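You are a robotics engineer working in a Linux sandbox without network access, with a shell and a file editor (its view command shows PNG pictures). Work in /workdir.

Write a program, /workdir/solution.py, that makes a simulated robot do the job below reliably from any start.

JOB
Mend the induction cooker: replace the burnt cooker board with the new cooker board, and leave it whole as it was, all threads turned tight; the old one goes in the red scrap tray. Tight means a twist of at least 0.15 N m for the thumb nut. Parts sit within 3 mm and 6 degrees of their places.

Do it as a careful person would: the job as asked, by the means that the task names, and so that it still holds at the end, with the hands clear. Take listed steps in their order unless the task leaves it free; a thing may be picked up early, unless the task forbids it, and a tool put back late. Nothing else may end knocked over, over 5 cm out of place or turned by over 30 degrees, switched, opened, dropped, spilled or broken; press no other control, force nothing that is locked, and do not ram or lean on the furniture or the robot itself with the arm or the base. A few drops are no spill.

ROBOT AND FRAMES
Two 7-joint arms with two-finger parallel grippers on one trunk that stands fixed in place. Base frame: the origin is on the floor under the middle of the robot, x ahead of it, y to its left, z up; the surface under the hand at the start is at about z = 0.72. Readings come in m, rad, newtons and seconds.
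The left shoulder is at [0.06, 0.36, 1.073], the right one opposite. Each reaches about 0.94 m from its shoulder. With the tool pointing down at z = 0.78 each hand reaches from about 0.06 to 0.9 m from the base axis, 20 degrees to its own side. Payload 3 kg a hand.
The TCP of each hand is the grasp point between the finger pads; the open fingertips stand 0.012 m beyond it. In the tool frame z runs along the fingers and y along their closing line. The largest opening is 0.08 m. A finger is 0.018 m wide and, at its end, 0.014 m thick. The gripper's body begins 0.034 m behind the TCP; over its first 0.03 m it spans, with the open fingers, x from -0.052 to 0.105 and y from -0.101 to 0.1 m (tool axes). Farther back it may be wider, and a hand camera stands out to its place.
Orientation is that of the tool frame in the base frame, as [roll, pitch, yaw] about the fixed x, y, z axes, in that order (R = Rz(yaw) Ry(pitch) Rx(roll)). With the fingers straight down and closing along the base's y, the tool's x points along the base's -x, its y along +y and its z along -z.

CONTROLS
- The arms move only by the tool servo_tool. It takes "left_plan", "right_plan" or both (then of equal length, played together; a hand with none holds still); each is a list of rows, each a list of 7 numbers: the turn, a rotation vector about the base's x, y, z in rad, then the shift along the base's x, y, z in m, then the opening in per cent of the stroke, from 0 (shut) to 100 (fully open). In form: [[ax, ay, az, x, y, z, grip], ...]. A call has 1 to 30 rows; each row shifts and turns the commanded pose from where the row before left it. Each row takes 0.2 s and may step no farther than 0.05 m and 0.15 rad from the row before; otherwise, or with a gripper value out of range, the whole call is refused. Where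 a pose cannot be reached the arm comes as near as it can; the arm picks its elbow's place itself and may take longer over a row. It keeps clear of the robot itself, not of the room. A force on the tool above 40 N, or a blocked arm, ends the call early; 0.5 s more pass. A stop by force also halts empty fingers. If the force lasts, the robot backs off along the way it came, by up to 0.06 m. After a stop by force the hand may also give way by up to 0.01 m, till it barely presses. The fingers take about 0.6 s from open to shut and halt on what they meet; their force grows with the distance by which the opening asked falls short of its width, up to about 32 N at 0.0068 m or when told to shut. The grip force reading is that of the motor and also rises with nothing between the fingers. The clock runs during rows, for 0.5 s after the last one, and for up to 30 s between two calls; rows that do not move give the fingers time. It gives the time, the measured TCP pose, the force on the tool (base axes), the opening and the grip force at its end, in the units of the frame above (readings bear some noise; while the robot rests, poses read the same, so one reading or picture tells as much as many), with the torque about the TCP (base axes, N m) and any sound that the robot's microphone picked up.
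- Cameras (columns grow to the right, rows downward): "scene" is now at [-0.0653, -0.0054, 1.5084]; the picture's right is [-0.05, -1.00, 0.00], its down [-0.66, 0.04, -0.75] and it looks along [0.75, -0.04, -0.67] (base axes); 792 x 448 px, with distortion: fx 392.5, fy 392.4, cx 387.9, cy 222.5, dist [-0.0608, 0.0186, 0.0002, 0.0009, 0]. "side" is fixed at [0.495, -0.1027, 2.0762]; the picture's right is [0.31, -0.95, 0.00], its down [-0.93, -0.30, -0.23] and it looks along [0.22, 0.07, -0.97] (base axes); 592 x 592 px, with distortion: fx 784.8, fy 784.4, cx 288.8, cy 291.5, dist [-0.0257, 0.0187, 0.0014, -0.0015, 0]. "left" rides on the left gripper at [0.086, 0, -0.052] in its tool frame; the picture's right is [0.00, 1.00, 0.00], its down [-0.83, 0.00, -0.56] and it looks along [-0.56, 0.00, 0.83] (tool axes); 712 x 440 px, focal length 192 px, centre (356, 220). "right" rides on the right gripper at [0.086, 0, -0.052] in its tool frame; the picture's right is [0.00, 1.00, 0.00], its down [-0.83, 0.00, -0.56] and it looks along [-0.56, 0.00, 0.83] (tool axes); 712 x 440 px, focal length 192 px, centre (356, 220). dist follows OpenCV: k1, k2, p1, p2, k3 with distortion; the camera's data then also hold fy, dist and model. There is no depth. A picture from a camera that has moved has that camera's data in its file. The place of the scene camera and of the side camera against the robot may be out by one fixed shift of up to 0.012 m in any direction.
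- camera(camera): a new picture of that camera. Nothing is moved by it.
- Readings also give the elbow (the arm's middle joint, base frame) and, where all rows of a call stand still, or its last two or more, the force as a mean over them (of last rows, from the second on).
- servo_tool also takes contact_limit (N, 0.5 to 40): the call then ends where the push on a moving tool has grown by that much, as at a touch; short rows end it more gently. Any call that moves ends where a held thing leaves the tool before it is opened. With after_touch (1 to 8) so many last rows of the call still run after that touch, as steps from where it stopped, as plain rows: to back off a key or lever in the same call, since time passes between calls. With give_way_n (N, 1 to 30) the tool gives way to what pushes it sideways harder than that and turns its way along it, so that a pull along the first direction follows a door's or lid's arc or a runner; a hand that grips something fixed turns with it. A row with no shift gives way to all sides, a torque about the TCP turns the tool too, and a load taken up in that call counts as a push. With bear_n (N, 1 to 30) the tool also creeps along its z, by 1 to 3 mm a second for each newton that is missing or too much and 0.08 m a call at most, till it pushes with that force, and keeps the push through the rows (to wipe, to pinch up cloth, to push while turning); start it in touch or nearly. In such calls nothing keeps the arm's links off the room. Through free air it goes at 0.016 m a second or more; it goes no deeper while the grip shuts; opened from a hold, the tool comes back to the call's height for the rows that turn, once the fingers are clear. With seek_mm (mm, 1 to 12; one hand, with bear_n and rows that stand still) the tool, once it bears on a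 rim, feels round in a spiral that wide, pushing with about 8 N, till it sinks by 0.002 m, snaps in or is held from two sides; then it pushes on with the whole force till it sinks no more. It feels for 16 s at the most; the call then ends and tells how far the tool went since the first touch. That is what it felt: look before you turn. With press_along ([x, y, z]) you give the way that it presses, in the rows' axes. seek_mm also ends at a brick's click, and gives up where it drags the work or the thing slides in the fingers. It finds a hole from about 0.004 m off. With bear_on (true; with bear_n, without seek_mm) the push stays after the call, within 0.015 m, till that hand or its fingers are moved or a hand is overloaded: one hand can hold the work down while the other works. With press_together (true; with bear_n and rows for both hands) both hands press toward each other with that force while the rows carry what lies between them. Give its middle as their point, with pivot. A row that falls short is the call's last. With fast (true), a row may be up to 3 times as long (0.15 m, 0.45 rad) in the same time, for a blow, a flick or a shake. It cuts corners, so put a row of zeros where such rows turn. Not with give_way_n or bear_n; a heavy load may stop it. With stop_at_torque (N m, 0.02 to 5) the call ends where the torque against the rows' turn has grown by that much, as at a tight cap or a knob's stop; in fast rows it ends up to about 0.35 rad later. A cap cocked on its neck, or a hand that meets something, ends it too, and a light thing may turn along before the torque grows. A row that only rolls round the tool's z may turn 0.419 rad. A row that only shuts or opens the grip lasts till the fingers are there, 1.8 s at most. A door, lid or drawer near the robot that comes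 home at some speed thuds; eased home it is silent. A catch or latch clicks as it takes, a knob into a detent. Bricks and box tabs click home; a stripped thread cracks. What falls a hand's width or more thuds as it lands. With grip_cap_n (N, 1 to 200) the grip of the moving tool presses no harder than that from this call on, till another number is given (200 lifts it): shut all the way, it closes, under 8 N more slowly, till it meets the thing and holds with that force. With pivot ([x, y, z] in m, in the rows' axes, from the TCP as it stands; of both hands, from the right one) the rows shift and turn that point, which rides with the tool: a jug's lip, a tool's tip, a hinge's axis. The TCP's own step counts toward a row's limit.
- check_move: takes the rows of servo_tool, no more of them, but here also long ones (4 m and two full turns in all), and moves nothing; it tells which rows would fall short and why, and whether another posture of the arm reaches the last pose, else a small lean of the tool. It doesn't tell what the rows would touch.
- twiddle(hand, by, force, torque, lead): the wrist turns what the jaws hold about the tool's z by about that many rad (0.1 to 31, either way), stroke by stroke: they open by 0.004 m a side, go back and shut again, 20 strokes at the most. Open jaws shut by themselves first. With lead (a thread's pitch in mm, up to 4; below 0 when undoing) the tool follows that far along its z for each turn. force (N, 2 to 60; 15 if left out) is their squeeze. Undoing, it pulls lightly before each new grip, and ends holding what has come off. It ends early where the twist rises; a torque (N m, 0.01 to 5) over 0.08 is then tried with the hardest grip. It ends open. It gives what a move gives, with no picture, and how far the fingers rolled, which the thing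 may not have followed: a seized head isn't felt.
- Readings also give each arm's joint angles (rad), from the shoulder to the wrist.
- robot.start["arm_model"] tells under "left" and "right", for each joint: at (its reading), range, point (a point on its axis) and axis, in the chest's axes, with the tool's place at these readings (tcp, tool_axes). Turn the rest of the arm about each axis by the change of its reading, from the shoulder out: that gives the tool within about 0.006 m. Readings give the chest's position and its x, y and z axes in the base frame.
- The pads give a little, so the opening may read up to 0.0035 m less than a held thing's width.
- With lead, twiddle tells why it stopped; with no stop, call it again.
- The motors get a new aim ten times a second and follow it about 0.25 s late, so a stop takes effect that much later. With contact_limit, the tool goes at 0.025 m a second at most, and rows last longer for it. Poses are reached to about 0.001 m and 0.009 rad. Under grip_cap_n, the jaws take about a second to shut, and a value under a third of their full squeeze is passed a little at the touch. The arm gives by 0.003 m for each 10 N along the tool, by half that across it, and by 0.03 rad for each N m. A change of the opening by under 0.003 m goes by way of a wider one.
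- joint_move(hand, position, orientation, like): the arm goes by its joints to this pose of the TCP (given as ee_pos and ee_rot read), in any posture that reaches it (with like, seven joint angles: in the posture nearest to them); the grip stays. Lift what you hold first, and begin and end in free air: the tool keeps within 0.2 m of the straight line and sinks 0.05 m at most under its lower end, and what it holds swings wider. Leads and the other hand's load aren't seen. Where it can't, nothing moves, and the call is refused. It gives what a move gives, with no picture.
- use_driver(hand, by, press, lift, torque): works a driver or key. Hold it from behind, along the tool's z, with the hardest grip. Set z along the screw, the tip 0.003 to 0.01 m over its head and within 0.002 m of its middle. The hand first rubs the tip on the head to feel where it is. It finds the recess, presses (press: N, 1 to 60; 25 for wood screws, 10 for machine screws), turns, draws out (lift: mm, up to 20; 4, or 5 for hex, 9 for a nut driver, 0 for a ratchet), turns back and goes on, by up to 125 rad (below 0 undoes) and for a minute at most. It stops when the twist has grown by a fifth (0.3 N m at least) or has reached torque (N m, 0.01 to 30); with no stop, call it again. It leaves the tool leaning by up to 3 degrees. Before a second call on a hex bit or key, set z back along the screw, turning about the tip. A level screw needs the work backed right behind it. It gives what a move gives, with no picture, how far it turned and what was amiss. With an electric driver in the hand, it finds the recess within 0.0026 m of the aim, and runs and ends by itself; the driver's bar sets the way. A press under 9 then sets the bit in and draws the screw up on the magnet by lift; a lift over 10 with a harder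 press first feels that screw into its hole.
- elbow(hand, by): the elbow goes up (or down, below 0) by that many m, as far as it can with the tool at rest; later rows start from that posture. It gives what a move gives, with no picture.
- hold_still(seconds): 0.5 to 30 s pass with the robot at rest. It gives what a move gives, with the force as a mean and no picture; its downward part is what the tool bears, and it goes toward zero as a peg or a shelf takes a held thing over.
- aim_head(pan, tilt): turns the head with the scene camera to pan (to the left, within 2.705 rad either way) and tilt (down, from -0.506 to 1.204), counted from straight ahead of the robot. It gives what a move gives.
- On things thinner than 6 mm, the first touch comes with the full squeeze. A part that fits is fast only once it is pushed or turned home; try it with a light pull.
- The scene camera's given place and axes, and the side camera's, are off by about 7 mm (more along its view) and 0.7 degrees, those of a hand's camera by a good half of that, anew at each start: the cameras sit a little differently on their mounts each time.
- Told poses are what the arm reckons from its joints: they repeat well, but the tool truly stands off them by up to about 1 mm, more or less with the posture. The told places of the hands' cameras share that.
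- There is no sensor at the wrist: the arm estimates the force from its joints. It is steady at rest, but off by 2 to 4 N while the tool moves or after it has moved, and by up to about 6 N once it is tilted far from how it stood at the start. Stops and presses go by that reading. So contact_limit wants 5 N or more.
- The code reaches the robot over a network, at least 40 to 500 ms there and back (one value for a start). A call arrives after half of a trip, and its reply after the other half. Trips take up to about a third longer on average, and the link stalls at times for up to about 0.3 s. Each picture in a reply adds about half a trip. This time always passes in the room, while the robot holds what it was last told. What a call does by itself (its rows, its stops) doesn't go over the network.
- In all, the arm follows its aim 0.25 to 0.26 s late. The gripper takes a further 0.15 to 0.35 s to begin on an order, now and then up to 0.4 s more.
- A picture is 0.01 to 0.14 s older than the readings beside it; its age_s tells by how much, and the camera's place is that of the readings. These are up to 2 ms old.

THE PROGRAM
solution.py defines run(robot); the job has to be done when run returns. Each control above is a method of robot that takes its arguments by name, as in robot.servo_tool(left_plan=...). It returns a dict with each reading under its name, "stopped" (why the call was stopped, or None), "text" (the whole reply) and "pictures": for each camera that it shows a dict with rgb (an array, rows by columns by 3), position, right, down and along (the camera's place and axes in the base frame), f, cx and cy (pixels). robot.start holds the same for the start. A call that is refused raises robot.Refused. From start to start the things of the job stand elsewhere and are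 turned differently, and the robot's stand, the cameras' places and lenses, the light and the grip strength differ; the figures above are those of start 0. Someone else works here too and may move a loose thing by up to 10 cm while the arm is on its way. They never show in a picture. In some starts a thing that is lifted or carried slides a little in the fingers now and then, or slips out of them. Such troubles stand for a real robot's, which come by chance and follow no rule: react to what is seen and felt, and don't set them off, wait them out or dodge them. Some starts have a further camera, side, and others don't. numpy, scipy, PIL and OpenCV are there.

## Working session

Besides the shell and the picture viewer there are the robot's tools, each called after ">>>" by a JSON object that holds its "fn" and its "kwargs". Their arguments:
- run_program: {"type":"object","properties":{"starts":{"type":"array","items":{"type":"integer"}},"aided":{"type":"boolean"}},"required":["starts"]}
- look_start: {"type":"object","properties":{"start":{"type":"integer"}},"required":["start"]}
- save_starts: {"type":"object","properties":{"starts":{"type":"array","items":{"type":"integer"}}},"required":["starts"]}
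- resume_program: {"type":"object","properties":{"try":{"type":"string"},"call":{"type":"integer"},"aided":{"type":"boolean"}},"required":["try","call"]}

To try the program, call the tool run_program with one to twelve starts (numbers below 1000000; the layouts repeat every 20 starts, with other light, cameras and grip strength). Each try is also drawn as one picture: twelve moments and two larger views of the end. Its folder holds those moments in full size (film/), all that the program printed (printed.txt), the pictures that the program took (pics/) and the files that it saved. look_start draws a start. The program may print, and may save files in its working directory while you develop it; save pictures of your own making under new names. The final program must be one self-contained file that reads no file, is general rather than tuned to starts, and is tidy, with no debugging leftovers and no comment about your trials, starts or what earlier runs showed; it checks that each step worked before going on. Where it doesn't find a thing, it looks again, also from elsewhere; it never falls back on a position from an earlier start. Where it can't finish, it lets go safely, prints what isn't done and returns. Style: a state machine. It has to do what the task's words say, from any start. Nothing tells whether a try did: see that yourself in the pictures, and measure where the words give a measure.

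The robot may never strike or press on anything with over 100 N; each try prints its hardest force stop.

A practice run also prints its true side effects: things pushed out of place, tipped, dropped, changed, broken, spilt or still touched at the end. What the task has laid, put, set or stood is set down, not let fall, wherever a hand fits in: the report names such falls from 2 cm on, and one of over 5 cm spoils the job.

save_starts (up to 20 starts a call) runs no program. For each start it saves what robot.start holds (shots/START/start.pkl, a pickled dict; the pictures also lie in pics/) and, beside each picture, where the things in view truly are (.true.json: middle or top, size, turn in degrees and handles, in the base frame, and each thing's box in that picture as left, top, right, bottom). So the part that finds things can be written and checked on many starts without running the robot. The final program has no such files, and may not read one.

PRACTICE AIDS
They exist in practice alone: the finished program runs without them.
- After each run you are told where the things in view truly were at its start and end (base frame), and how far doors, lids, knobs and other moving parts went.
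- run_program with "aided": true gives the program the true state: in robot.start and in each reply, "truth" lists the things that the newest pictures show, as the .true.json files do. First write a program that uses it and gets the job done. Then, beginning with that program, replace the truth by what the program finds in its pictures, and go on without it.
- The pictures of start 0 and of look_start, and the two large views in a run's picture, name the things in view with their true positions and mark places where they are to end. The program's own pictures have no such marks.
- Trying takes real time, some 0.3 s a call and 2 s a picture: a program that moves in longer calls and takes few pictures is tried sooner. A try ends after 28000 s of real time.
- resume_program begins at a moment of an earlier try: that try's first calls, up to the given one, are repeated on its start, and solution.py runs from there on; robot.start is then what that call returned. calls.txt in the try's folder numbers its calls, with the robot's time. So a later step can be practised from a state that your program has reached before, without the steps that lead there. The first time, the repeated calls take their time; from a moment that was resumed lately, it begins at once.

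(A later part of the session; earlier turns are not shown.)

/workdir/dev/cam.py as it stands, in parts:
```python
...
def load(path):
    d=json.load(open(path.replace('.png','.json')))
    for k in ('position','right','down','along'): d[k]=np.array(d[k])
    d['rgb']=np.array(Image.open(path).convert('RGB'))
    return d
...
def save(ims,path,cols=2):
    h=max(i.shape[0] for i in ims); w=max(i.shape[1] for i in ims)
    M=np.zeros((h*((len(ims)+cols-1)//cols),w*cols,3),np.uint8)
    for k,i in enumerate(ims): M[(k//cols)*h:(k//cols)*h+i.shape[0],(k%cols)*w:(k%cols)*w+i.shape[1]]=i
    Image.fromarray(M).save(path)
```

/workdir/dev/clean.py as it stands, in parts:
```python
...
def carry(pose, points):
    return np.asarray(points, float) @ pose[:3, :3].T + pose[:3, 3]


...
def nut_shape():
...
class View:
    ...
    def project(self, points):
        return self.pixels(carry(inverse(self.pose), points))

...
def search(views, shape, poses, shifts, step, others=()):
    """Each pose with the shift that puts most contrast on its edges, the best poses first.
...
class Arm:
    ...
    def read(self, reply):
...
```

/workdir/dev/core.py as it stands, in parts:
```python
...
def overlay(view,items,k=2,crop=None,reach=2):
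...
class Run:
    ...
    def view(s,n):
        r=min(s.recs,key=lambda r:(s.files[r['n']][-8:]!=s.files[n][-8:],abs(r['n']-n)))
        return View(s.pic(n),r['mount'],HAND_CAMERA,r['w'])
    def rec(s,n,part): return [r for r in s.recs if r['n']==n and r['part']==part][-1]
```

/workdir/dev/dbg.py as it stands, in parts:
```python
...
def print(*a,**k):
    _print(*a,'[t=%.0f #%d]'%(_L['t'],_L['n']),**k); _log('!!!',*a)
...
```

```bash
cd /workdir && python - <<'E'
import pickle
s=pickle.load(open('shots/0/start.pkl','rb'))
for h in ('left','right'):
    m=s['arm_model'][h]
    print(h,[(j['range']) for j in (m['joints'] if isinstance(m,dict) and 'joints' in m else m)] if True else '')
E
grep -B22 -A3 "at 40 N\|passed its" runs/014_start14/dbg.txt | cut -c1-170 | grep -v let_go | head -60
```

```text
 459.8 #210    . l 12 [737.4, 85.1, 840.2] F [0.2, -1.4, 0.8] Tz -0.01 w 0.08
 459.8 #211   see left thumb nut True (737.7 84.8 769.8 y0.0 t0.0) 0.85/0.55 [209, 211] true(737 85 770 y121 t0)
 459.8 #211   see cooker True (673.3 6.7 719.4 y-0.9 t0.0) 0.82/0.50 [211] true(673 7 720 y-1 t0)
 459.8 #211 ===== UNSCREW left thumb nut | LOO LOO LOO MOU MOU LOO LOO MOU drawn 69
 465.6 #212    . l 15 [519.3, 381.0, 959.6] F [0.4, -1.1, 0.2] Tz 0.04 w 0.08
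 465.6 #213 > free_spot left left thumb nut
 465.6 #213 < free_spot [0.646 0.218]
 465.6 #213 > locate left cooker
 469.0 #214    . l 11 [672.8, 8.0, 839.9] F [1.0, 0.0, 0.4] Tz 0.03 w 0.08
 469.0 #215   see cooker True (673.5 6.9 719.5 y-0.9 t0.1) 0.96/0.50 [215] true(673 7 720 y-1 t0)
 474.2 #216    . l 20 [737.8, 85.4, 804.2] F [1.3, -1.6, 0.6] Tz -0.04 w 0.0302
 474.2 #216 > centre_on left left thumb nut
 474.2 #217   see cooker True (673.0 6.9 719.7 y-0.9 t0.1) 0.89/0.50 [217] true(673 7 720 y-1 t0)
 474.2 #217   see left thumb nut True (737.4 85.0 769.9 y-0.9 t0.0) 0.87/0.50 [217] true(737 85 770 y121 t0)
 475.6 #218    . l 1 [737.7, 84.5, 804.0] F [1.0, -1.1, 0.3] Tz -0.13 w 0.0302
 475.6 #218 < centre_on 0.0062
 477.5 #219    . l 6 [737.0, 84.3, 786.6] F [0.5, -0.2, 0.9] Tz -0.07 w 0.0302
 477.5 #219 > centre_on left left thumb nut
 477.5 #220   see cooker True (673.2 6.6 719.8 y-0.9 t0.1) 0.89/0.50 [220] true(673 7 720 y-1 t0)
 477.5 #220   see left thumb nut True (737.6 84.6 770.0 y-0.9 t0.0) 0.82/0.50 [220] true(737 85 770 y121 t0)
 478.9 #221    . l 1 [737.1, 84.4, 786.8] F [0.5, -0.2, 0.6] Tz -0.12 w 0.0302
 478.9 #221 < centre_on 0.0062
 481.0 #222    . l 11 [737.0, 86.3, 786.4] F [-3.8, 1.4, 2.4] Tz -0.12 w 0.0206 stopped in row 5 (left hand): the force on the tool passed its limit at 40 N (the readings
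 481.0 #222 !!! While trying to unscrew the left thumb nut: stopped in row 5 (left hand): the force on the tool passed its limit at 40 N (the readings are from after the 
 482.3 #223    . l 1 [738.1, 86.2, 786.5] F [0.9, -1.5, -0.5] Tz -0.23 w 0.0286Traceback (most recent call last):
  File "<stdin>", line 5, in <module>
TypeError: string indices must be integers, not 'str'
```

```bash
cd /workdir && grep -n -A42 "#19[5-9] " runs/014_start14/dbg.txt | cut -c1-190 | grep -v let_go | head -36; grep -n "^22[1-3]" runs/014_start14/calls.txt | cut -c1-400; python - <<'E'
import pickle
s=pickle.load(open('shots/0/start.pkl','rb'))
m=s['arm_model']['left']; print(m.keys())
for k,v in m.items(): print(k,str(v)[:900])
E
cat > /tmp/b.py <<'E'
exec(open('/workdir/dev/core.py').read())
rows=[]
for run,ns,name in (('014_start4',(362,364),'left thumb nut'),('014_start13',(523,525),'right thumb nut'),('014_start5',(586,593),'right thumb nut')):
    R=Run(run); row=[]
    for n in ns:
        v=R.view(n); r=R.rec(n,name); c=v.project(carry(r['pose'],[(0,0,.008)]))[0]
        row.append(overlay(v,[(nut_shape(),r['pose'])],k=5,crop=(int(c[0])-60,int(c[1])-35,int(c[0])+60,int(c[1])+35)))
    rows.append(np.hstack(row))
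Image.fromarray(np.vstack(rows)).save('/tmp/b.png')
E
python /tmp/b.py
```

```text
293: 430.8 #195    . l 11 [738.0, 85.0, 785.9] F [0.2, -0.1, 0.6] Tz 0.08 w 0.0291
294: 433.9 #196    . l 11 [737.4, 84.9, 786.8] F [-0.3, -1.8, 0.3] Tz 0.01 w 0.0206
295: 433.9 #196 > comes_free
296: 435.0 #197    . l 2 [737.2, 85.1, 786.8] F [0.6, -1.7, -6.5] Tz 0.02 w 0.0206
297: 435.9 #198    . l 1 [737.2, 85.1, 786.8] F [-2.0, -0.5, 0.0] Tz 0.02 w 0.0206
298: 435.9 #198 < comes_free False
299: 439.3 #199    . l 11 [737.5, 84.2, 786.9] F [0.0, -0.3, 0.2] Tz -0.04 w 0.0286
300: 439.3 #199 > centre_on left left thumb nut
301- 439.3 #200   see cooker True (673.4 6.6 719.7 y-0.7 t0.1) 0.87/0.50 [200] true(673 7 720 y-1 t0)
302- 439.3 #200   see left thumb nut True (737.5 84.8 769.6 y-0.7 t0.0) 0.86/0.50 [200] true(737 86 770 y-103 t0)
303- 441.4 #201    . l 1 [736.5, 84.8, 786.5] F [-0.2, 0.3, 1.0] Tz -0.08 w 0.0286
304- 441.4 #201 < centre_on 0.0060
305- 444.7 #202    . l 11 [737.4, 85.3, 787.3] F [2.8, 0.0, 0.4] Tz -0.01 w 0.0213
306- 444.7 #202 > comes_free
307- 446.6 #203    . l 2 [737.2, 85.1, 790.4] F [1.0, -1.0, -0.1] Tz 0.0 w 0.0213
308- 446.6 #203 < comes_free True
309- 449.2 #204    . l 8 [737.5, 84.9, 805.0] F [0.7, -0.7, 0.1] Tz -0.08 w 0.0 stopped in row 8 (left hand): the held thing left the tool; the commanded pose is now the measured one
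310- 449.2 #204 !!! While trying to unscrew the left thumb nut: stopped in row 8 (left hand): the held thing left the tool
313- 450.1 #205    . l 1 [737.6, 84.9, 805.0] F [0.6, -0.5, 0.1] Tz -0.08 w 0.0
314- 451.7 #206    . l 1 [737.6, 84.9, 805.0] F [0.8, -0.6, -0.1] Tz -0.12 w 0.008
315- 453.2 #207    . l 4 [737.4, 84.9, 839.1] F [0.2, -0.3, -0.1] Tz 0.0 w 0.008
320- 453.2 #207 ===== FIND left thumb nut | LOO LOO LOO MOU MOU LOO LOO LOS drawn 69
321- 453.2 #207 > locate left left thumb nut
322- 455.9 #208    . l 10 [737.3, 84.7, 839.3] F [0.7, -0.3, 0.1] Tz -0.12 w 0.08
323- 455.9 #209   see left thumb nut False None 0.00/0.77 [] true(737 85 770 y121 t0)
324- 459.8 #210    . l 12 [737.4, 85.1, 840.2] F [0.2, -1.4, 0.8] Tz -0.01 w 0.08
325- 459.8 #211   see left thumb nut True (737.7 84.8 769.8 y0.0 t0.0) 0.85/0.55 [209, 211] true(737 85 770 y121 t0)
326- 459.8 #211   see cooker True (673.3 6.7 719.4 y-0.9 t0.0) 0.82/0.50 [211] true(673 7 720 y-1 t0)
327- 459.8 #211 ===== UNSCREW left thumb nut | LOO LOO LOO MOU MOU LOO LOO MOU drawn 69
328- 465.6 #212    . l 15 [519.3, 381.0, 959.6] F [0.4, -1.1, 0.2] Tz 0.04 w 0.08
329- 465.6 #213 > free_spot left left thumb nut
330- 465.6 #213 < free_spot [0.646 0.218]
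331- 465.6 #213 > locate left cooker
332- 469.0 #214    . l 11 [672.8, 8.0, 839.9] F [1.0, 0.0, 0.4] Tz 0.03 w 0.08
333- 469.0 #215   see cooker True (673.5 6.9 719.5 y-0.9 t0.1) 0.96/0.50 [215] true(673 7 720 y-1 t0)
334- 474.2 #216    . l 20 [737.8, 85.4, 804.2] F [1.3, -1.6, 0.6] Tz -0.04 w 0.0302
221:221 478.9 s servo_tool
222:222 481.0 s servo_tool
223:223 482.3 s servo_tool
dict_keys(['at', 'range', 'point', 'axis', 'slides', 'tcp', 'tool_axes'])
at [0.10786, -0.05061, 0.13352, 2.21954, 0.0089, 0.97232, 0.23667]
range [[-2.86234, 2.86234], [-1.72788, 1.72788], [-2.86234, 2.86234], [0.10472, 3.03687], [-2.86234, 2.86234], [-0.57596, 3.12414], [-3.64774, 2.07694]]
point [[0.06, 0.36, 0.0], [0.06, 0.36, 0.0], [0.0441, 0.3617, 0.3156], [0.1241, 0.342, 0.3197], [0.4775, 0.2561, 0.1715], [0.4775, 0.2561, 0.1715], [0.563, 0.2354, 0.0645]]
axis [[0.0, 0.0, -1.0], [0.1076, 0.9942, 0.0], [0.0503, -0.0054, -0.9987], [0.2389, 0.971, 0.0067], [-0.8031, 0.1937, 0.5635], [0.234, 0.9722, -0.0006], [0.0004, 0.0006, 1.0]]
slides [False, False, False, False, False, False, False]
tcp [0.563, 0.2354, -0.0355]
tool_axes [[-1.0, -0.0004, 0.0004], [-0.0004, 1.0, -0.0006], [-0.0004, -0.0006, -1.0]]
```

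View /tmp/b.png

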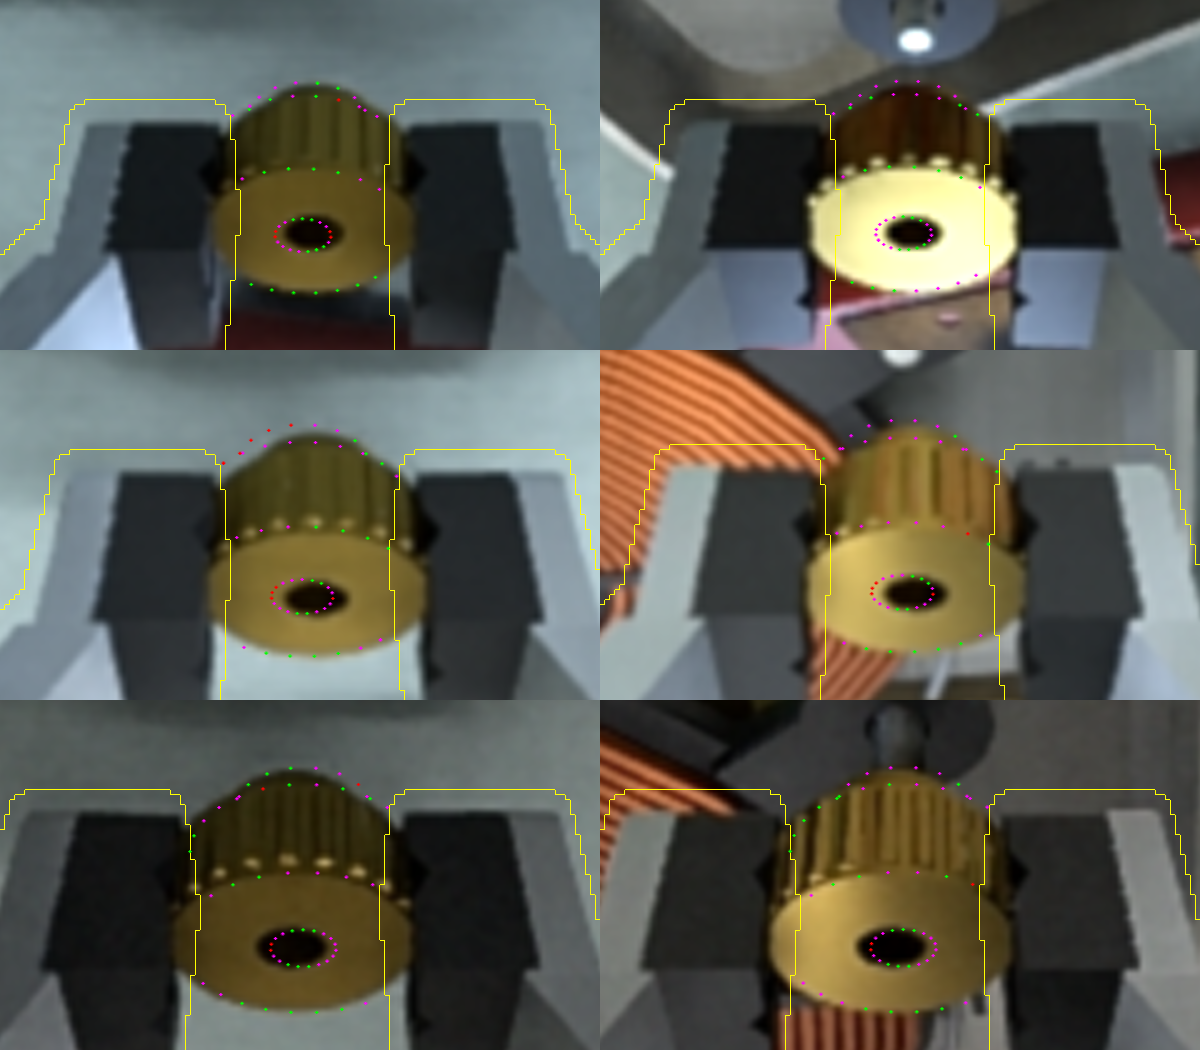

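```bash
cd /workdir && awk '/===== SCREW_ON left/{f=1} f{print} /===== SCREW_ON front/{exit}' runs/014_start5/dbg.txt | grep -v "let_go\|see cooker\|> centre" | cut -c1-150 | awk '/felt_twist/{c++} {if(/^ *[0-9.]+ #[0-9]+    \. l 2 /) {printf "%s ", $(NF-2); next} print}' | head -150
```

```text
 605.5 #334 ===== SCREW_ON left thumb nut | LOO LOO MOU SCR MOU LOO LOO LOO drawn 70
 605.5 #334 > locate left cooker
 606.5 #335    . l 1 [673.1, 8.2, 839.7] F [1.3, 0.5, 1.3] Tz 0.29 w 0.0794
 606.5 #336 > locate left left thumb nut
 608.4 #337    . l 6 [644.2, 217.4, 840.1] F [1.7, -1.2, 1.4] Tz 0.01 w 0.0794
 608.4 #338   see left thumb nut True (643.7 218.4 720.1 y0.0 t0.0) 0.87/0.50 [338] true(644 217 720 y70 t0)
 608.4 #338 > grip_for left left thumb nut
 608.4 #338 < grip_for (643.7 218.4 736.6 y0.0 t180.0) 0.0210 0.0350
 608.4 #338 > pick left left thumb nut
 611.1 #339    . l 6 [643.5, 219.1, 762.7] F [-0.2, 0.7, 0.3] Tz 0.12 w 0.035
 611.1 #340   see left thumb nut True (644.3 217.8 720.0 y0.0 t0.0) 0.91/0.50 [340] true(644 217 720 y70 t0)
 612.1 #341    . l 1 [643.8, 217.8, 758.2] F [0.3, 0.5, 1.0] Tz 0.11 w 0.035
 614.2 #342    . l 8 [643.3, 217.7, 735.9] F [2.0, 1.0, 0.8] Tz 0.16 w 0.035
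 615.4 #343    . l 1 [643.2, 217.7, 735.8] F [1.7, 0.8, 0.6] Tz 0.16 w 0.0213
 617.6 #344    . l 8 [643.3, 217.5, 751.0] F [1.3, 0.5, -0.4] Tz 0.0 w 0.0213
 617.6 #345   see left thumb nut True (645.1 217.7 735.0 y0.1 t0.0) 0.90/0.50 [345] true(644 217 735 y70 t0)
 621.0 #346    . l 13 [736.7, 86.1, 800.3] F [0.9, 0.0, -0.3] Tz 0.07 w 0.0213
 621.0 #346 > line_up left
 621.0 #347   see left thumb nut True (737.7 87.3 784.1 y58.6 t0.0) 0.90/0.50 [347] true(737 87 784 y128 t0)
 622.0 #348    . l 1 [735.1, 85.0, 800.8] F [1.7, 0.8, -0.4] Tz 0.07 w 0.0213
 623.4 #349    . l 4 [735.3, 85.2, 791.6] F [1.1, 0.3, 0.7] Tz 0.21 w 0.0213
 623.4 #350   see left thumb nut True (736.0 86.4 775.5 y58.6 t0.0) 0.94/0.50 [350] true(735 86 776 y128 t0)
 624.4 #351    . l 1 [735.2, 86.3, 791.2] F [1.2, 0.4, 0.3] Tz 0.18 w 0.0213
 624.4 #352   see left thumb nut True (736.0 87.5 775.4 y58.6 t0.0) 0.91/0.50 [352] true(735 87 775 y128 t0)
 624.4 #352 > rest_height left
 627.6 #353    . l 23 [734.9, 86.2, 786.0] F [1.1, 0.5, 0.7] Tz 0.25 w 0.0213 stopped in row 12 (left hand): the force on the tool changed by as much 
 627.6 #353 < rest_height 0.0059
 631.0 #354    . l 14 [735.7, 87.1, 785.5] F [3.3, 3.6, -2.4] Tz 0.13 w 0.0213
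 631.0 #354 > comes_free
0.07  632.8 #356    . l 1 [734.9, 87.0, 785.5] F [-0.2, 4.4, -1.5] Tz 0.04 w 0.0213
 632.8 #356 < comes_free False
 633.8 #357    . l 1 [734.8, 85.6, 786.3] F [0.4, 1.4, 0.7] Tz 0.15 w 0.0353
 635.4 #358    . l 5 [734.8, 86.2, 816.8] F [0.8, 1.0, -1.0] Tz 0.02 w 0.0353
 635.4 #358 ===== TIGHTEN left thumb nut | LOO LOO MOU SCR MOU LOO LOO MOU drawn 70
 635.4 #358 > locate left cooker
 640.0 #359    . l 20 [671.6, 9.1, 840.5] F [0.5, 0.8, 0.5] Tz -0.05 w 0.0801
 643.3 #361    . l 13 [735.9, 86.6, 805.7] F [1.2, -0.3, 1.5] Tz 0.07 w 0.0297
 643.3 #362   see left thumb nut True (735.0 87.5 769.9 y-0.2 t0.0) 0.89/0.50 [362] true(734 87 770 y-101 t0)
 644.4 #363    . l 1 [734.5, 87.9, 804.1] F [1.7, -0.8, 1.1] Tz 0.15 w 0.0297
 644.4 #363 < centre_on 0.0057
 646.1 #364    . l 6 [734.5, 87.4, 786.3] F [1.3, 0.4, 0.6] Tz 0.12 w 0.0297
 646.1 #365   see left thumb nut True (735.0 87.4 770.0 y-0.2 t0.0) 0.92/0.50 [365] true(734 87 770 y-101 t0)
 647.2 #366    . l 1 [734.5, 87.5, 786.3] F [1.4, 0.4, 0.5] Tz 0.07 w 0.0297
 647.2 #366 < centre_on 0.0057
 652.8 #367    . l 15 [734.0, 87.1, 785.8] F [0.4, 0.2, 1.2] Tz 0.1 w 0.0206
 656.0 #368    . l 11 [734.6, 88.0, 785.9] F [2.3, 0.4, 0.1] Tz 0.09 w 0.0287
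 660.0 #369    . l 15 [734.0, 87.5, 785.5] F [1.0, 0.1, 0.5] Tz 0.09 w 0.0213
 663.3 #370    . l 11 [734.0, 86.9, 786.5] F [0.8, 0.3, 1.9] Tz 0.04 w 0.0294
 663.3 #371   see left thumb nut True (734.5 87.6 768.7 y-0.3 t0.0) 0.85/0.50 [371] true(734 87 769 y160 t0)
 664.3 #372    . l 1 [734.7, 87.1, 785.3] F [1.2, 0.2, 2.3] Tz -0.02 w 0.0294
 664.3 #372 < centre_on 0.0044
 669.2 #373    . l 15 [733.7, 87.4, 784.4] F [0.2, 0.0, 1.0] Tz 0.13 w 0.0213 stopped in row 13 (left hand): the torque grew by the amount asked; the 
 672.1 #374    . l 9 [733.5, 87.0, 785.1] F [0.9, 1.1, 0.8] Tz 0.08 w 0.0294
 672.1 #375   see left thumb nut True (733.9 88.3 768.0 y-0.2 t0.0) 0.90/0.50 [375] true(734 88 768 y-27 t0)
 673.2 #376    . l 1 [733.7, 88.4, 784.0] F [1.0, 0.7, 0.8] Tz 0.17 w 0.0294
 673.2 #376 < centre_on 0.0039
 678.3 #377    . l 15 [733.2, 88.1, 783.0] F [-1.4, -0.7, 1.1] Tz 0.17 w 0.0206
 681.6 #378    . l 11 [733.6, 87.8, 784.7] F [2.1, -0.5, 0.9] Tz 0.15 w 0.0287
 685.6 #379    . l 15 [733.5, 88.0, 784.4] F [0.8, -1.5, 0.6] Tz 0.18 w 0.0213
 689.3 #380    . l 11 [733.7, 88.1, 783.3] F [1.6, 0.1, 1.2] Tz 0.01 w 0.0294
 689.3 #381   see left thumb nut True (733.8 88.5 766.9 y0.1 t0.0) 0.89/0.50 [381] true(733 88 767 y-127 t0)
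 690.3 #382    . l 1 [733.8, 88.1, 783.5] F [1.6, 0.2, 0.9] Tz 0.03 w 0.0294
 690.3 #382 < centre_on 0.0026
 692.9 #383    . l 15 [733.9, 87.8, 783.4] F [1.6, 1.1, 1.1] Tz 0.06 w 0.0213 stopped in row 6 (left hand): the torque grew by the amount asked; the c
 694.7 #384    . l 4 [734.2, 88.5, 783.4] F [0.7, 0.9, 1.1] Tz -0.02 w 0.0294
 694.7 #385   see left thumb nut True (733.7 87.9 766.4 y-0.3 t0.0) 0.89/0.50 [385] true(733 88 767 y170 t0)
 695.7 #386    . l 1 [732.6, 87.1, 782.9] F [1.3, 1.1, 1.0] Tz 0.05 w 0.0294
 695.7 #386 < centre_on 0.0024
 699.2 #387    . l 15 [732.9, 89.3, 782.6] F [1.6, 2.3, 1.1] Tz 0.15 w 0.0213 stopped in row 10 (left hand): the torque grew by the amount asked; the 
 702.0 #388    . l 7 [732.6, 88.7, 781.6] F [0.4, 0.1, 0.9] Tz 0.09 w 0.0294
 702.0 #389   see left thumb nut True (734.1 89.3 767.1 y0.2 t0.0) 0.88/0.50 [389] true(733 88 766 y45 t0)
 703.0 #390    . l 1 [734.1, 89.4, 783.5] F [-0.2, 0.1, 0.1] Tz 0.01 w 0.0294
 703.0 #390 < centre_on 0.0021
 709.0 #391    . l 15 [731.8, 88.5, 782.8] F [-4.0, 0.1, 0.9] Tz 0.06 w 0.0206
 712.4 #392    . l 11 [734.0, 88.8, 783.8] F [1.3, 0.1, 0.6] Tz 0.09 w 0.0287
 712.4 #393   see left thumb nut True (732.5 87.7 765.8 y-0.1 t0.0) 0.95/0.50 [393] true(733 89 766 y173 t0)
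 713.4 #394    . l 1 [732.3, 87.9, 781.7] F [1.0, 0.0, 0.3] Tz 0.07 w 0.0287
 713.4 #394 < centre_on 0.0014
 719.0 #395    . l 15 [733.1, 89.3, 781.0] F [4.6, 1.8, 1.1] Tz 0.23 w 0.0213
 722.1 #396    . l 11 [732.2, 88.3, 781.8] F [1.3, 1.2, 0.1] Tz 0.07 w 0.0294
 722.1 #396 > felt_twist
0.0 -0.04 0.06 0.1 0.08 0.08 -0.01  730.2 #404    . l 1 [731.9, 88.3, 782.2] F [-1.5, 2.1, 0.9] Tz 0.03 w 0.021
0.11 0.13 0.11 0.33 0.09 0.07 0.04 0.24 0.13 0.21 0.09 0.15 0.08 -0.01 0.07 -0.04  746.0 #420 < felt_twist 0.1548
 747.9 #421    . l 12 [732.2, 88.8, 782.0] F [0.4, 1.3, 0.9] Tz 0.16 w 0.0206 stopped in row 5 (left hand): the torque grew by the amount asked; the c
 750.1 #422    . l 6 [732.3, 89.1, 780.5] F [1.7, 0.6, 0.6] Tz 0.13 w 0.0287
 750.1 #423   see left thumb nut True (732.3 88.6 765.0 y0.2 t0.0) 0.86/0.50 [423] true(732 89 765 y-132 t0)
 751.1 #424    . l 1 [732.4, 88.9, 781.8] F [1.4, 1.2, 0.3] Tz 0.16 w 0.0287
 751.1 #424 < centre_on 0.0005
 751.1 #424 > felt_twist
0.21 0.18 0.1 0.22 0.23 0.12 -0.03  759.1 #432    . l 1 [731.8, 88.1, 781.9] F [0.9, 0.8, 1.3] Tz -0.01 w 0.0213
0.07 0.1 0.08 0.06 0.08 0.22 0.06 0.16 0.15 0.15 0.18 0.14 0.21 0.13 -0.03 0.04  774.9 #448 < felt_twist 0.0295
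 775.9 #449    . l 1 [731.5, 88.6, 781.8] F [1.2, 0.0, 1.4] Tz 0.06 w 0.0353
 777.5 #450    . l 5 [731.8, 88.5, 812.0] F [0.6, 0.3, 0.9] Tz 0.01 w 0.0353
 777.5 #450 !!! While trying to turn the left thumb nut tight: the left thumb nut does not get tight
 778.4 #451    . l 1 [731.9, 88.3, 812.2] F [0.5, 0.6, 0.9] Tz -0.05 w 0.0434
 780.4 #452    . l 3 [732.5, 88.5, 841.5] F [1.1, 0.9, 1.1] Tz 0.02 w 0.0434
 780.4 #452 ===== TIGHTEN left thumb nut | LOO LOO MOU SCR MOU LOO LOO MOU drawn 70
 780.4 #452 > locate left cooker
 782.0 #453    . l 5 [669.7, 9.4, 840.8] F [1.2, 0.8, 0.8] Tz 0.11 w 0.0801
 785.5 #455    . l 14 [734.2, 88.2, 799.8] F [1.0, 0.2, 1.1] Tz 0.05 w 0.0297
 785.5 #456   see left thumb nut True (732.6 89.4 764.4 y0.5 t0.0) 0.91/0.50 [456] true(732 89 765 y-169 t0)
 787.3 #457    . l 1 [732.3, 89.4, 798.2] F [1.0, 0.1, 1.0] Tz 0.21 w 0.0297
 787.3 #457 < centre_on 0.0004
 789.1 #458    . l 6 [731.9, 89.6, 779.7] F [1.3, 0.5, 0.7] Tz 0.03 w 0.0297
 789.1 #459   see left thumb nut True (732.9 89.3 764.9 y0.6 t0.0) 0.87/0.50 [459] true(732 89 765 y-169 t0)
 790.1 #460    . l 1 [732.1, 88.5, 781.3] F [1.0, -0.3, -0.1] Tz 0.01 w 0.0297
 790.1 #460 < centre_on 0.0004
 790.1 #461   see left thumb nut True (732.6 89.5 764.3 y0.4 t0.0) 0.88/0.50 [461] true(732 89 765 y-169 t0)
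 791.1 #462    . l 1 [732.2, 89.0, 781.3] F [0.8, 0.0, -0.5] Tz 0.06 w 0.0297
 791.1 #462 < centre_on 0.0004
 793.5 #463    . l 15 [732.4, 88.8, 781.0] F [1.8, -1.7, 0.6] Tz 0.07 w 0.021 stopped in row 8 (left hand): the torque grew by the amount asked; the c
 795.5 #464    . l 5 [732.6, 88.7, 781.7] F [1.7, 0.9, 1.9] Tz 0.11 w 0.0287
 795.5 #465   see left thumb nut True (732.3 88.8 764.5 y0.2 t0.0) 0.91/0.50 [465] true(732 89 764 y104 t0)
 796.5 #466    . l 1 [731.3, 88.5, 780.2] F [1.9, 1.3, 1.8] Tz 0.27 w 0.0287
 796.5 #466 < centre_on 0.0003
 796.5 #466 > felt_twist
0.08 0.15 -0.1 0.01 0.08 0.06 0.08  804.6 #474    . l 1 [731.6, 88.5, 780.5] F [-0.8, 1.8, 3.2] Tz 0.27 w 0.0213
0.3 0.31 0.34 0.19 0.2 0.16 0.21 0.21 0.35 0.1 0.21 0.2 0.31 0.53 0.43 0.49  820.3 #490 < felt_twist 0.4319
 821.5 #491    . l 1 [731.7, 88.8, 780.5] F [0.2, 0.5, 0.3] Tz 0.28 w 0.0347
 823.1 #492    . l 5 [731.7, 88.9, 809.8] F [1.3, 1.0, 0.8] Tz 0.14 w 0.0347
 823.1 #492 ===== SCREW_ON front thumb nut | LOO LOO MOU SCR MOU LOO LOO TIG drawn 70
```

```bash
cd /workdir && grep -B30 -A16 "is not where it was" runs/014_start13/dbg.txt | cut -c1-150 | grep -v "let_go"; for s in 4 13 14 2 5; do echo -n "$s: "; grep "< felt_twist" runs/014_start$s/dbg.txt | awk '{printf "%s ",$NF}'; echo; done
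```

```text
1009.5 #527 > set_down right
1015.0 #528    . r 22 [579.2, -200.7, 802.6] F [0.1, -0.6, 1.3] Tz 0.08 w 0.0206
1015.0 #529   see right thumb nut False (577.5 -202.5 787.4 y-0.1 t0.0) 0.30/0.50 [529] true(580 -202 786 y-54 t0)
1016.3 #530    . r 1 [579.5, -200.8, 802.8] F [0.3, -0.1, 0.2] Tz 0.03 w 0.0206
1021.0 #531    . r 20 [578.9, -200.8, 745.1] F [0.0, 1.1, 2.6] Tz 0.13 w 0.0206
1021.0 #531 > rest_height right
1025.0 #532    . r 20 [579.3, -201.2, 736.3] F [1.0, 0.2, 3.0] Tz 0.01 w 0.0206 stopped in row 16 (right hand): the force on the tool changed by as mu
1025.0 #532 < rest_height -0.0001
1026.4 #533    . r 1 [579.4, -201.2, 736.3] F [0.9, 0.2, 2.9] Tz 0.03 w 0.0347
1028.1 #534    . r 5 [579.1, -200.7, 766.1] F [-0.1, 0.4, 0.0] Tz -0.04 w 0.0347
1028.1 #534 > locate right right thumb nut
1030.4 #535    . r 7 [578.4, -202.6, 839.6] F [0.6, 1.2, 2.1] Tz -0.02 w 0.08
1030.4 #536   see right thumb nut True (578.7 -201.3 720.0 y0.0 t0.0) 0.90/0.50 [536] true(581 -202 720 y-54 t0)
1030.4 #536 ===== SCREW_ON right thumb nut | LOO LOO MOU SCR MOU LOO TIG TIG drawn 69
1030.4 #536 > locate right cooker
1032.8 #537    . r 6 [672.3, 10.1, 839.3] F [-1.3, -0.7, 2.2] Tz 0.04 w 0.08
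1032.8 #538   see cooker True (671.8 10.1 720.0 y0.9 t0.0) 0.87/0.50 [538] true(674 10 720 y1 t0)
1032.8 #538 > locate right right thumb nut
1035.3 #539    . r 6 [578.5, -201.3, 839.6] F [0.8, 1.3, 2.3] Tz -0.04 w 0.08
1035.3 #540   see right thumb nut True (578.8 -201.7 720.1 y0.0 t0.0) 0.90/0.50 [540] true(581 -202 720 y-54 t0)
1035.3 #540 > grip_for right right thumb nut
1035.3 #540 < grip_for (578.8 -201.7 736.6 y0.0 t180.0) 0.0210 0.0350
1035.3 #540 > pick right right thumb nut
1038.4 #541    . r 7 [578.5, -201.1, 762.2] F [-0.1, 0.3, 1.7] Tz -0.02 w 0.0355
1038.4 #542   see right thumb nut False (592.2 -212.1 720.1 y0.0 t0.0) 0.07/0.50 [542] true(638 -219 720 y-55 t0)
1038.4 #542 !!! While trying to set the right thumb nut on its thread: the right thumb nut is not where it was
1039.9 #543    . r 1 [578.6, -201.1, 762.2] F [0.7, -0.5, 1.9] Tz 0.04 w 0.0435
1042.2 #544    . r 8 [578.5, -201.2, 839.5] F [1.1, 2.4, 1.1] Tz 0.05 w 0.0435
1042.2 #544 ===== FIND right thumb nut | LOO LOO MOU SCR MOU LOS TIG TIG drawn 69
1042.2 #544 > locate right right thumb nut
1043.6 #545    . r 3 [578.5, -201.2, 839.6] F [0.8, 1.3, 1.3] Tz 0.08 w 0.0795
1043.6 #546   see right thumb nut False None 0.00/0.77 [] true(638 -219 720 y-55 t0)
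1047.4 #547    . r 12 [578.6, -201.9, 839.9] F [0.6, 1.4, -0.2] Tz 0.05 w 0.0795
1047.4 #548   see right thumb nut True (636.5 -218.6 719.2 y0.0 t0.0) 0.92/0.55 [546, 548] true(638 -219 720 y-55 t0)
1047.4 #548 ===== SCREW_ON right thumb nut | LOO LOO MOU SCR MOU LOO TIG TIG drawn 69
1047.4 #548 > locate right cooker
4: 0.3257 0.3238 0.0505 0.3519 
13: 0.2038 0.3981 0.3414 
14: 0.3129 0.3043 0.3186 
2: 0.4014 0.4381 0.1162 0.0424 0.4676 
5: 0.1548 0.0295 0.4319 0.3824 0.1124 0.3476 
```

```bash
cd /workdir && cat > dev/twists.py <<'E'
import re,sys,glob,numpy as np
np.set_printoptions(linewidth=220,precision=2,suppress=True)
for f in sorted(sum([glob.glob(f'/workdir/runs/{r}_start*/dbg.txt') for r in sys.argv[1:]],[])):
    cur=None; und=''
    for l in open(f):
        if '< centre_on' in l: und=l.split()[-1]
        if '> felt_twist' in l: cur=[]
        elif '< felt_twist' in l:
            a=np.array(cur); idle=a[:7].mean(); b=a[8:]-idle
            print(f.split('/')[-2][2:].replace('_start','/').ljust(5),und.rjust(7),l.split()[-1].rjust(7),'idle sd %.2f'%a[:7].std(),' '.join('%3d'%(x*100) for x in b),'| m5 %.2f last6 %.2f'%(np.convolve(b,np.ones(5)/5,'valid').max(),b[-6:].mean())); cur=None
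        elif cur is not None and ' Tz ' in l: cur.append(float(re.search(r'Tz (\S+)',l)[1]))
E
python dev/twists.py 013 014
```

```text
3/11      t0) 0.3595238095238095 idle sd 0.03  39  24  30  43  34  17  22  16  24  28  25  18  10  11   1  -7 | m5 0.34 last6 0.10
3/11      t0) 0.5976190476190476 idle sd 0.05  14  13   3  17  31  38  46  41  42  60  60  54  64  52  49  48 | m5 0.58 last6 0.55
3/11      t0) 0.40857142857142853 idle sd 0.08   9  -2   0   6  21  27  43  43  34  35  41  18  15  20  12  11 | m5 0.40 last6 0.20
3/14      t0) 0.28095238095238095 idle sd 0.05  24  17   6   0  -3   1  -1   1  21  18  34  14  26  30  27  25 | m5 0.27 last6 0.26
3/14      t0) 0.3842857142857143 idle sd 0.06  27  16  10   8   3  -6   6   6  20  46  40  28  20  30  33   9 | m5 0.33 last6 0.27
3/14      t0) 0.05333333333333333 idle sd 0.06  -9  -3   2   0   9  -1   8   3   4   6  -4  -4  -1   5   2  -1 | m5 0.05 last6 -0.01
3/14      t0) 0.41666666666666663 idle sd 0.04  13   9  20   2  -7   0  -4  21  21  20  56  39  28  18  21  15 | m5 0.33 last6 0.30
3/15      t0) 0.2961904761904761 idle sd 0.07  15  17  18   7   1  -7  -3   6  12  14  30  20  17  32  26  30 | m5 0.25 last6 0.26
3/15      t0) 0.26190476190476186 idle sd 0.04  10  23  16   2   0  -2  17  23  30  23  21  15  16  26  25  22 | m5 0.24 last6 0.22
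3/15      t0) 0.06238095238095239 idle sd 0.04  -2   0   2   8  -2   0   3 -10   4  14   0   1   0   0  -1   2 | m5 0.04 last6 0.01
3/15      t0) 0.3680952380952381 idle sd 0.06  22   7   8   3   9  23  30  31  39  35  36  32  28  23  24  22 | m5 0.35 last6 0.28
3/3       t0) 0.33809523809523806 idle sd 0.03  17  23  24  37  38  26  25  34  22  11  15   9   5   3  -4   2 | m5 0.32 last6 0.05
3/3       t0) -0.006666666666666672 idle sd 0.04  -2   0   0  -2  -6  -2  -6  -1  -2  -1 -13 -12  -5  -5  -5  -4 | m5 -0.02 last6 -0.07
3/3       t0) 0.31285714285714283 idle sd 0.05  24  29  40  21  26  38  15  23  15  21  17   9   2  -5  -3   0 | m5 0.31 last6 0.03
3/3       t0) 0.37523809523809515 idle sd 0.06   8  12  16  24  25  27  26  30  45  35  28  37  29  27  24  23 | m5 0.36 last6 0.29
3/6       t0) 0.32142857142857145 idle sd 0.04   9  11  34  28  33  34  29  27  22  24  19  12  33  11  19   3 | m5 0.32 last6 0.16
3/6       t0) 0.46047619047619043 idle sd 0.07  31  20  19  13  10  10  11  12  27  36  46  44  46  36  31  22 | m5 0.42 last6 0.38
3/6       t0) 0.3109523809523809 idle sd 0.07  17  14  19  16  15  17  15  25  27  28  33  31  22  15  21  19 | m5 0.29 last6 0.24
4/13   0.0003  0.2038 idle sd 0.08  13  16  17   5  19  15  25  13   8   3  -4  -2 -11  -9  -4   0 | m5 0.17 last6 -0.05
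4/13   0.0002  0.3981 idle sd 0.04  12   9   3   0  20  31  39  36  44  37  37  38  24  24  18  20 | m5 0.39 last6 0.27
4/13   0.0000  0.3414 idle sd 0.04  10   7  12  15  -1  -6   3  -3   8  22  34  36  32  29  13  23 | m5 0.31 last6 0.28
4/14   0.0002  0.3129 idle sd 0.04 -14   3  11  38  27  28  18  16   6  24  29  21  19   8  17   6 | m5 0.26 last6 0.17
4/14   0.0002  0.3043 idle sd 0.04  27  11  23  12   3   6 -13  -4   7   9  18  28  44  18  18  26 | m5 0.27 last6 0.26
4/14   0.0000  0.3186 idle sd 0.03  11  19  29  21  22  34  37  18  11  20   4   3  -4  -4   3  19 | m5 0.29 last6 0.04
4/2    0.0002  0.4014 idle sd 0.04   2  23  42  24  37  41  42  25  17   6  22  17  12  17  10  -4 | m5 0.37 last6 0.12
4/2    0.0001  0.4381 idle sd 0.12   6  14   9   4  13  12   7  18  20  19  43  39  49  37  21  25 | m5 0.38 last6 0.36
4/2    0.0002  0.1162 idle sd 0.06 -14  -8 -12   2   0   1  -6  -5  -1  18  -5   5  16   1  17   5 | m5 0.09 last6 0.07
4/2   -0.0004  0.0424 idle sd 0.08  -1  -7   0  -1   0  -3   2   6   3  -8  -8  10 -13  -2   5   0 | m5 0.02 last6 -0.01
4/2   -0.0007  0.4676 idle sd 0.08 -14  11   2   2  22  43  53  43  20  34  24  12  17  12   7  20 | m5 0.39 last6 0.16
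4/4    0.0002  0.3257 idle sd 0.05  13  15  -5  13  16  27  30  30  36  29  27  13  26   8  16  16 | m5 0.31 last6 0.18
4/4    0.0001  0.3238 idle sd 0.03  17  22  20   7 -15   8  18  22  23  32  19  39  34  22  33  38 | m5 0.34 last6 0.32
4/4   -0.0001  0.0505 idle sd 0.04  18   0  -6   8   0   4   6   3   1   0   3   6  -9   0   3   5 | m5 0.05 last6 0.02
4/4   -0.0004  0.3519 idle sd 0.07  10   4  -3 -11  12  17  29  38  35  30  30  23  22  32   0  18 | m5 0.33 last6 0.22
4/5    0.0014  0.1548 idle sd 0.05   7   9   7  29   5   3   0  20   9  17   5  11   4  -4   3  -7 | m5 0.13 last6 0.02
4/5    0.0005  0.0295 idle sd 0.09  -7  -4  -6  -8  -6   7  -8   1   0   0   3   0   6  -1 -17 -10 | m5 0.02 last6 -0.04
4/5    0.0003  0.4319 idle sd 0.07  24  25  28  13  14  10  15  15  29   4  15  14  25  47  37  43 | m5 0.34 last6 0.31
4/5    0.0001  0.3824 idle sd 0.06   2 -11  14  24  25  32  43  36  26  34  44  20  49  36  24  27 | m5 0.37 last6 0.34
4/5    0.0001  0.1124 idle sd 0.04  -4  10  12  10   1   3   5  -8  12  11   6   3   3   4  -7   5 | m5 0.08 last6 0.03
4/5   -0.0003  0.3476 idle sd 0.03  25  25  25  29  37  37  28  13  16  13  29  17  12   9  14  17 | m5 0.32 last6 0.17
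```

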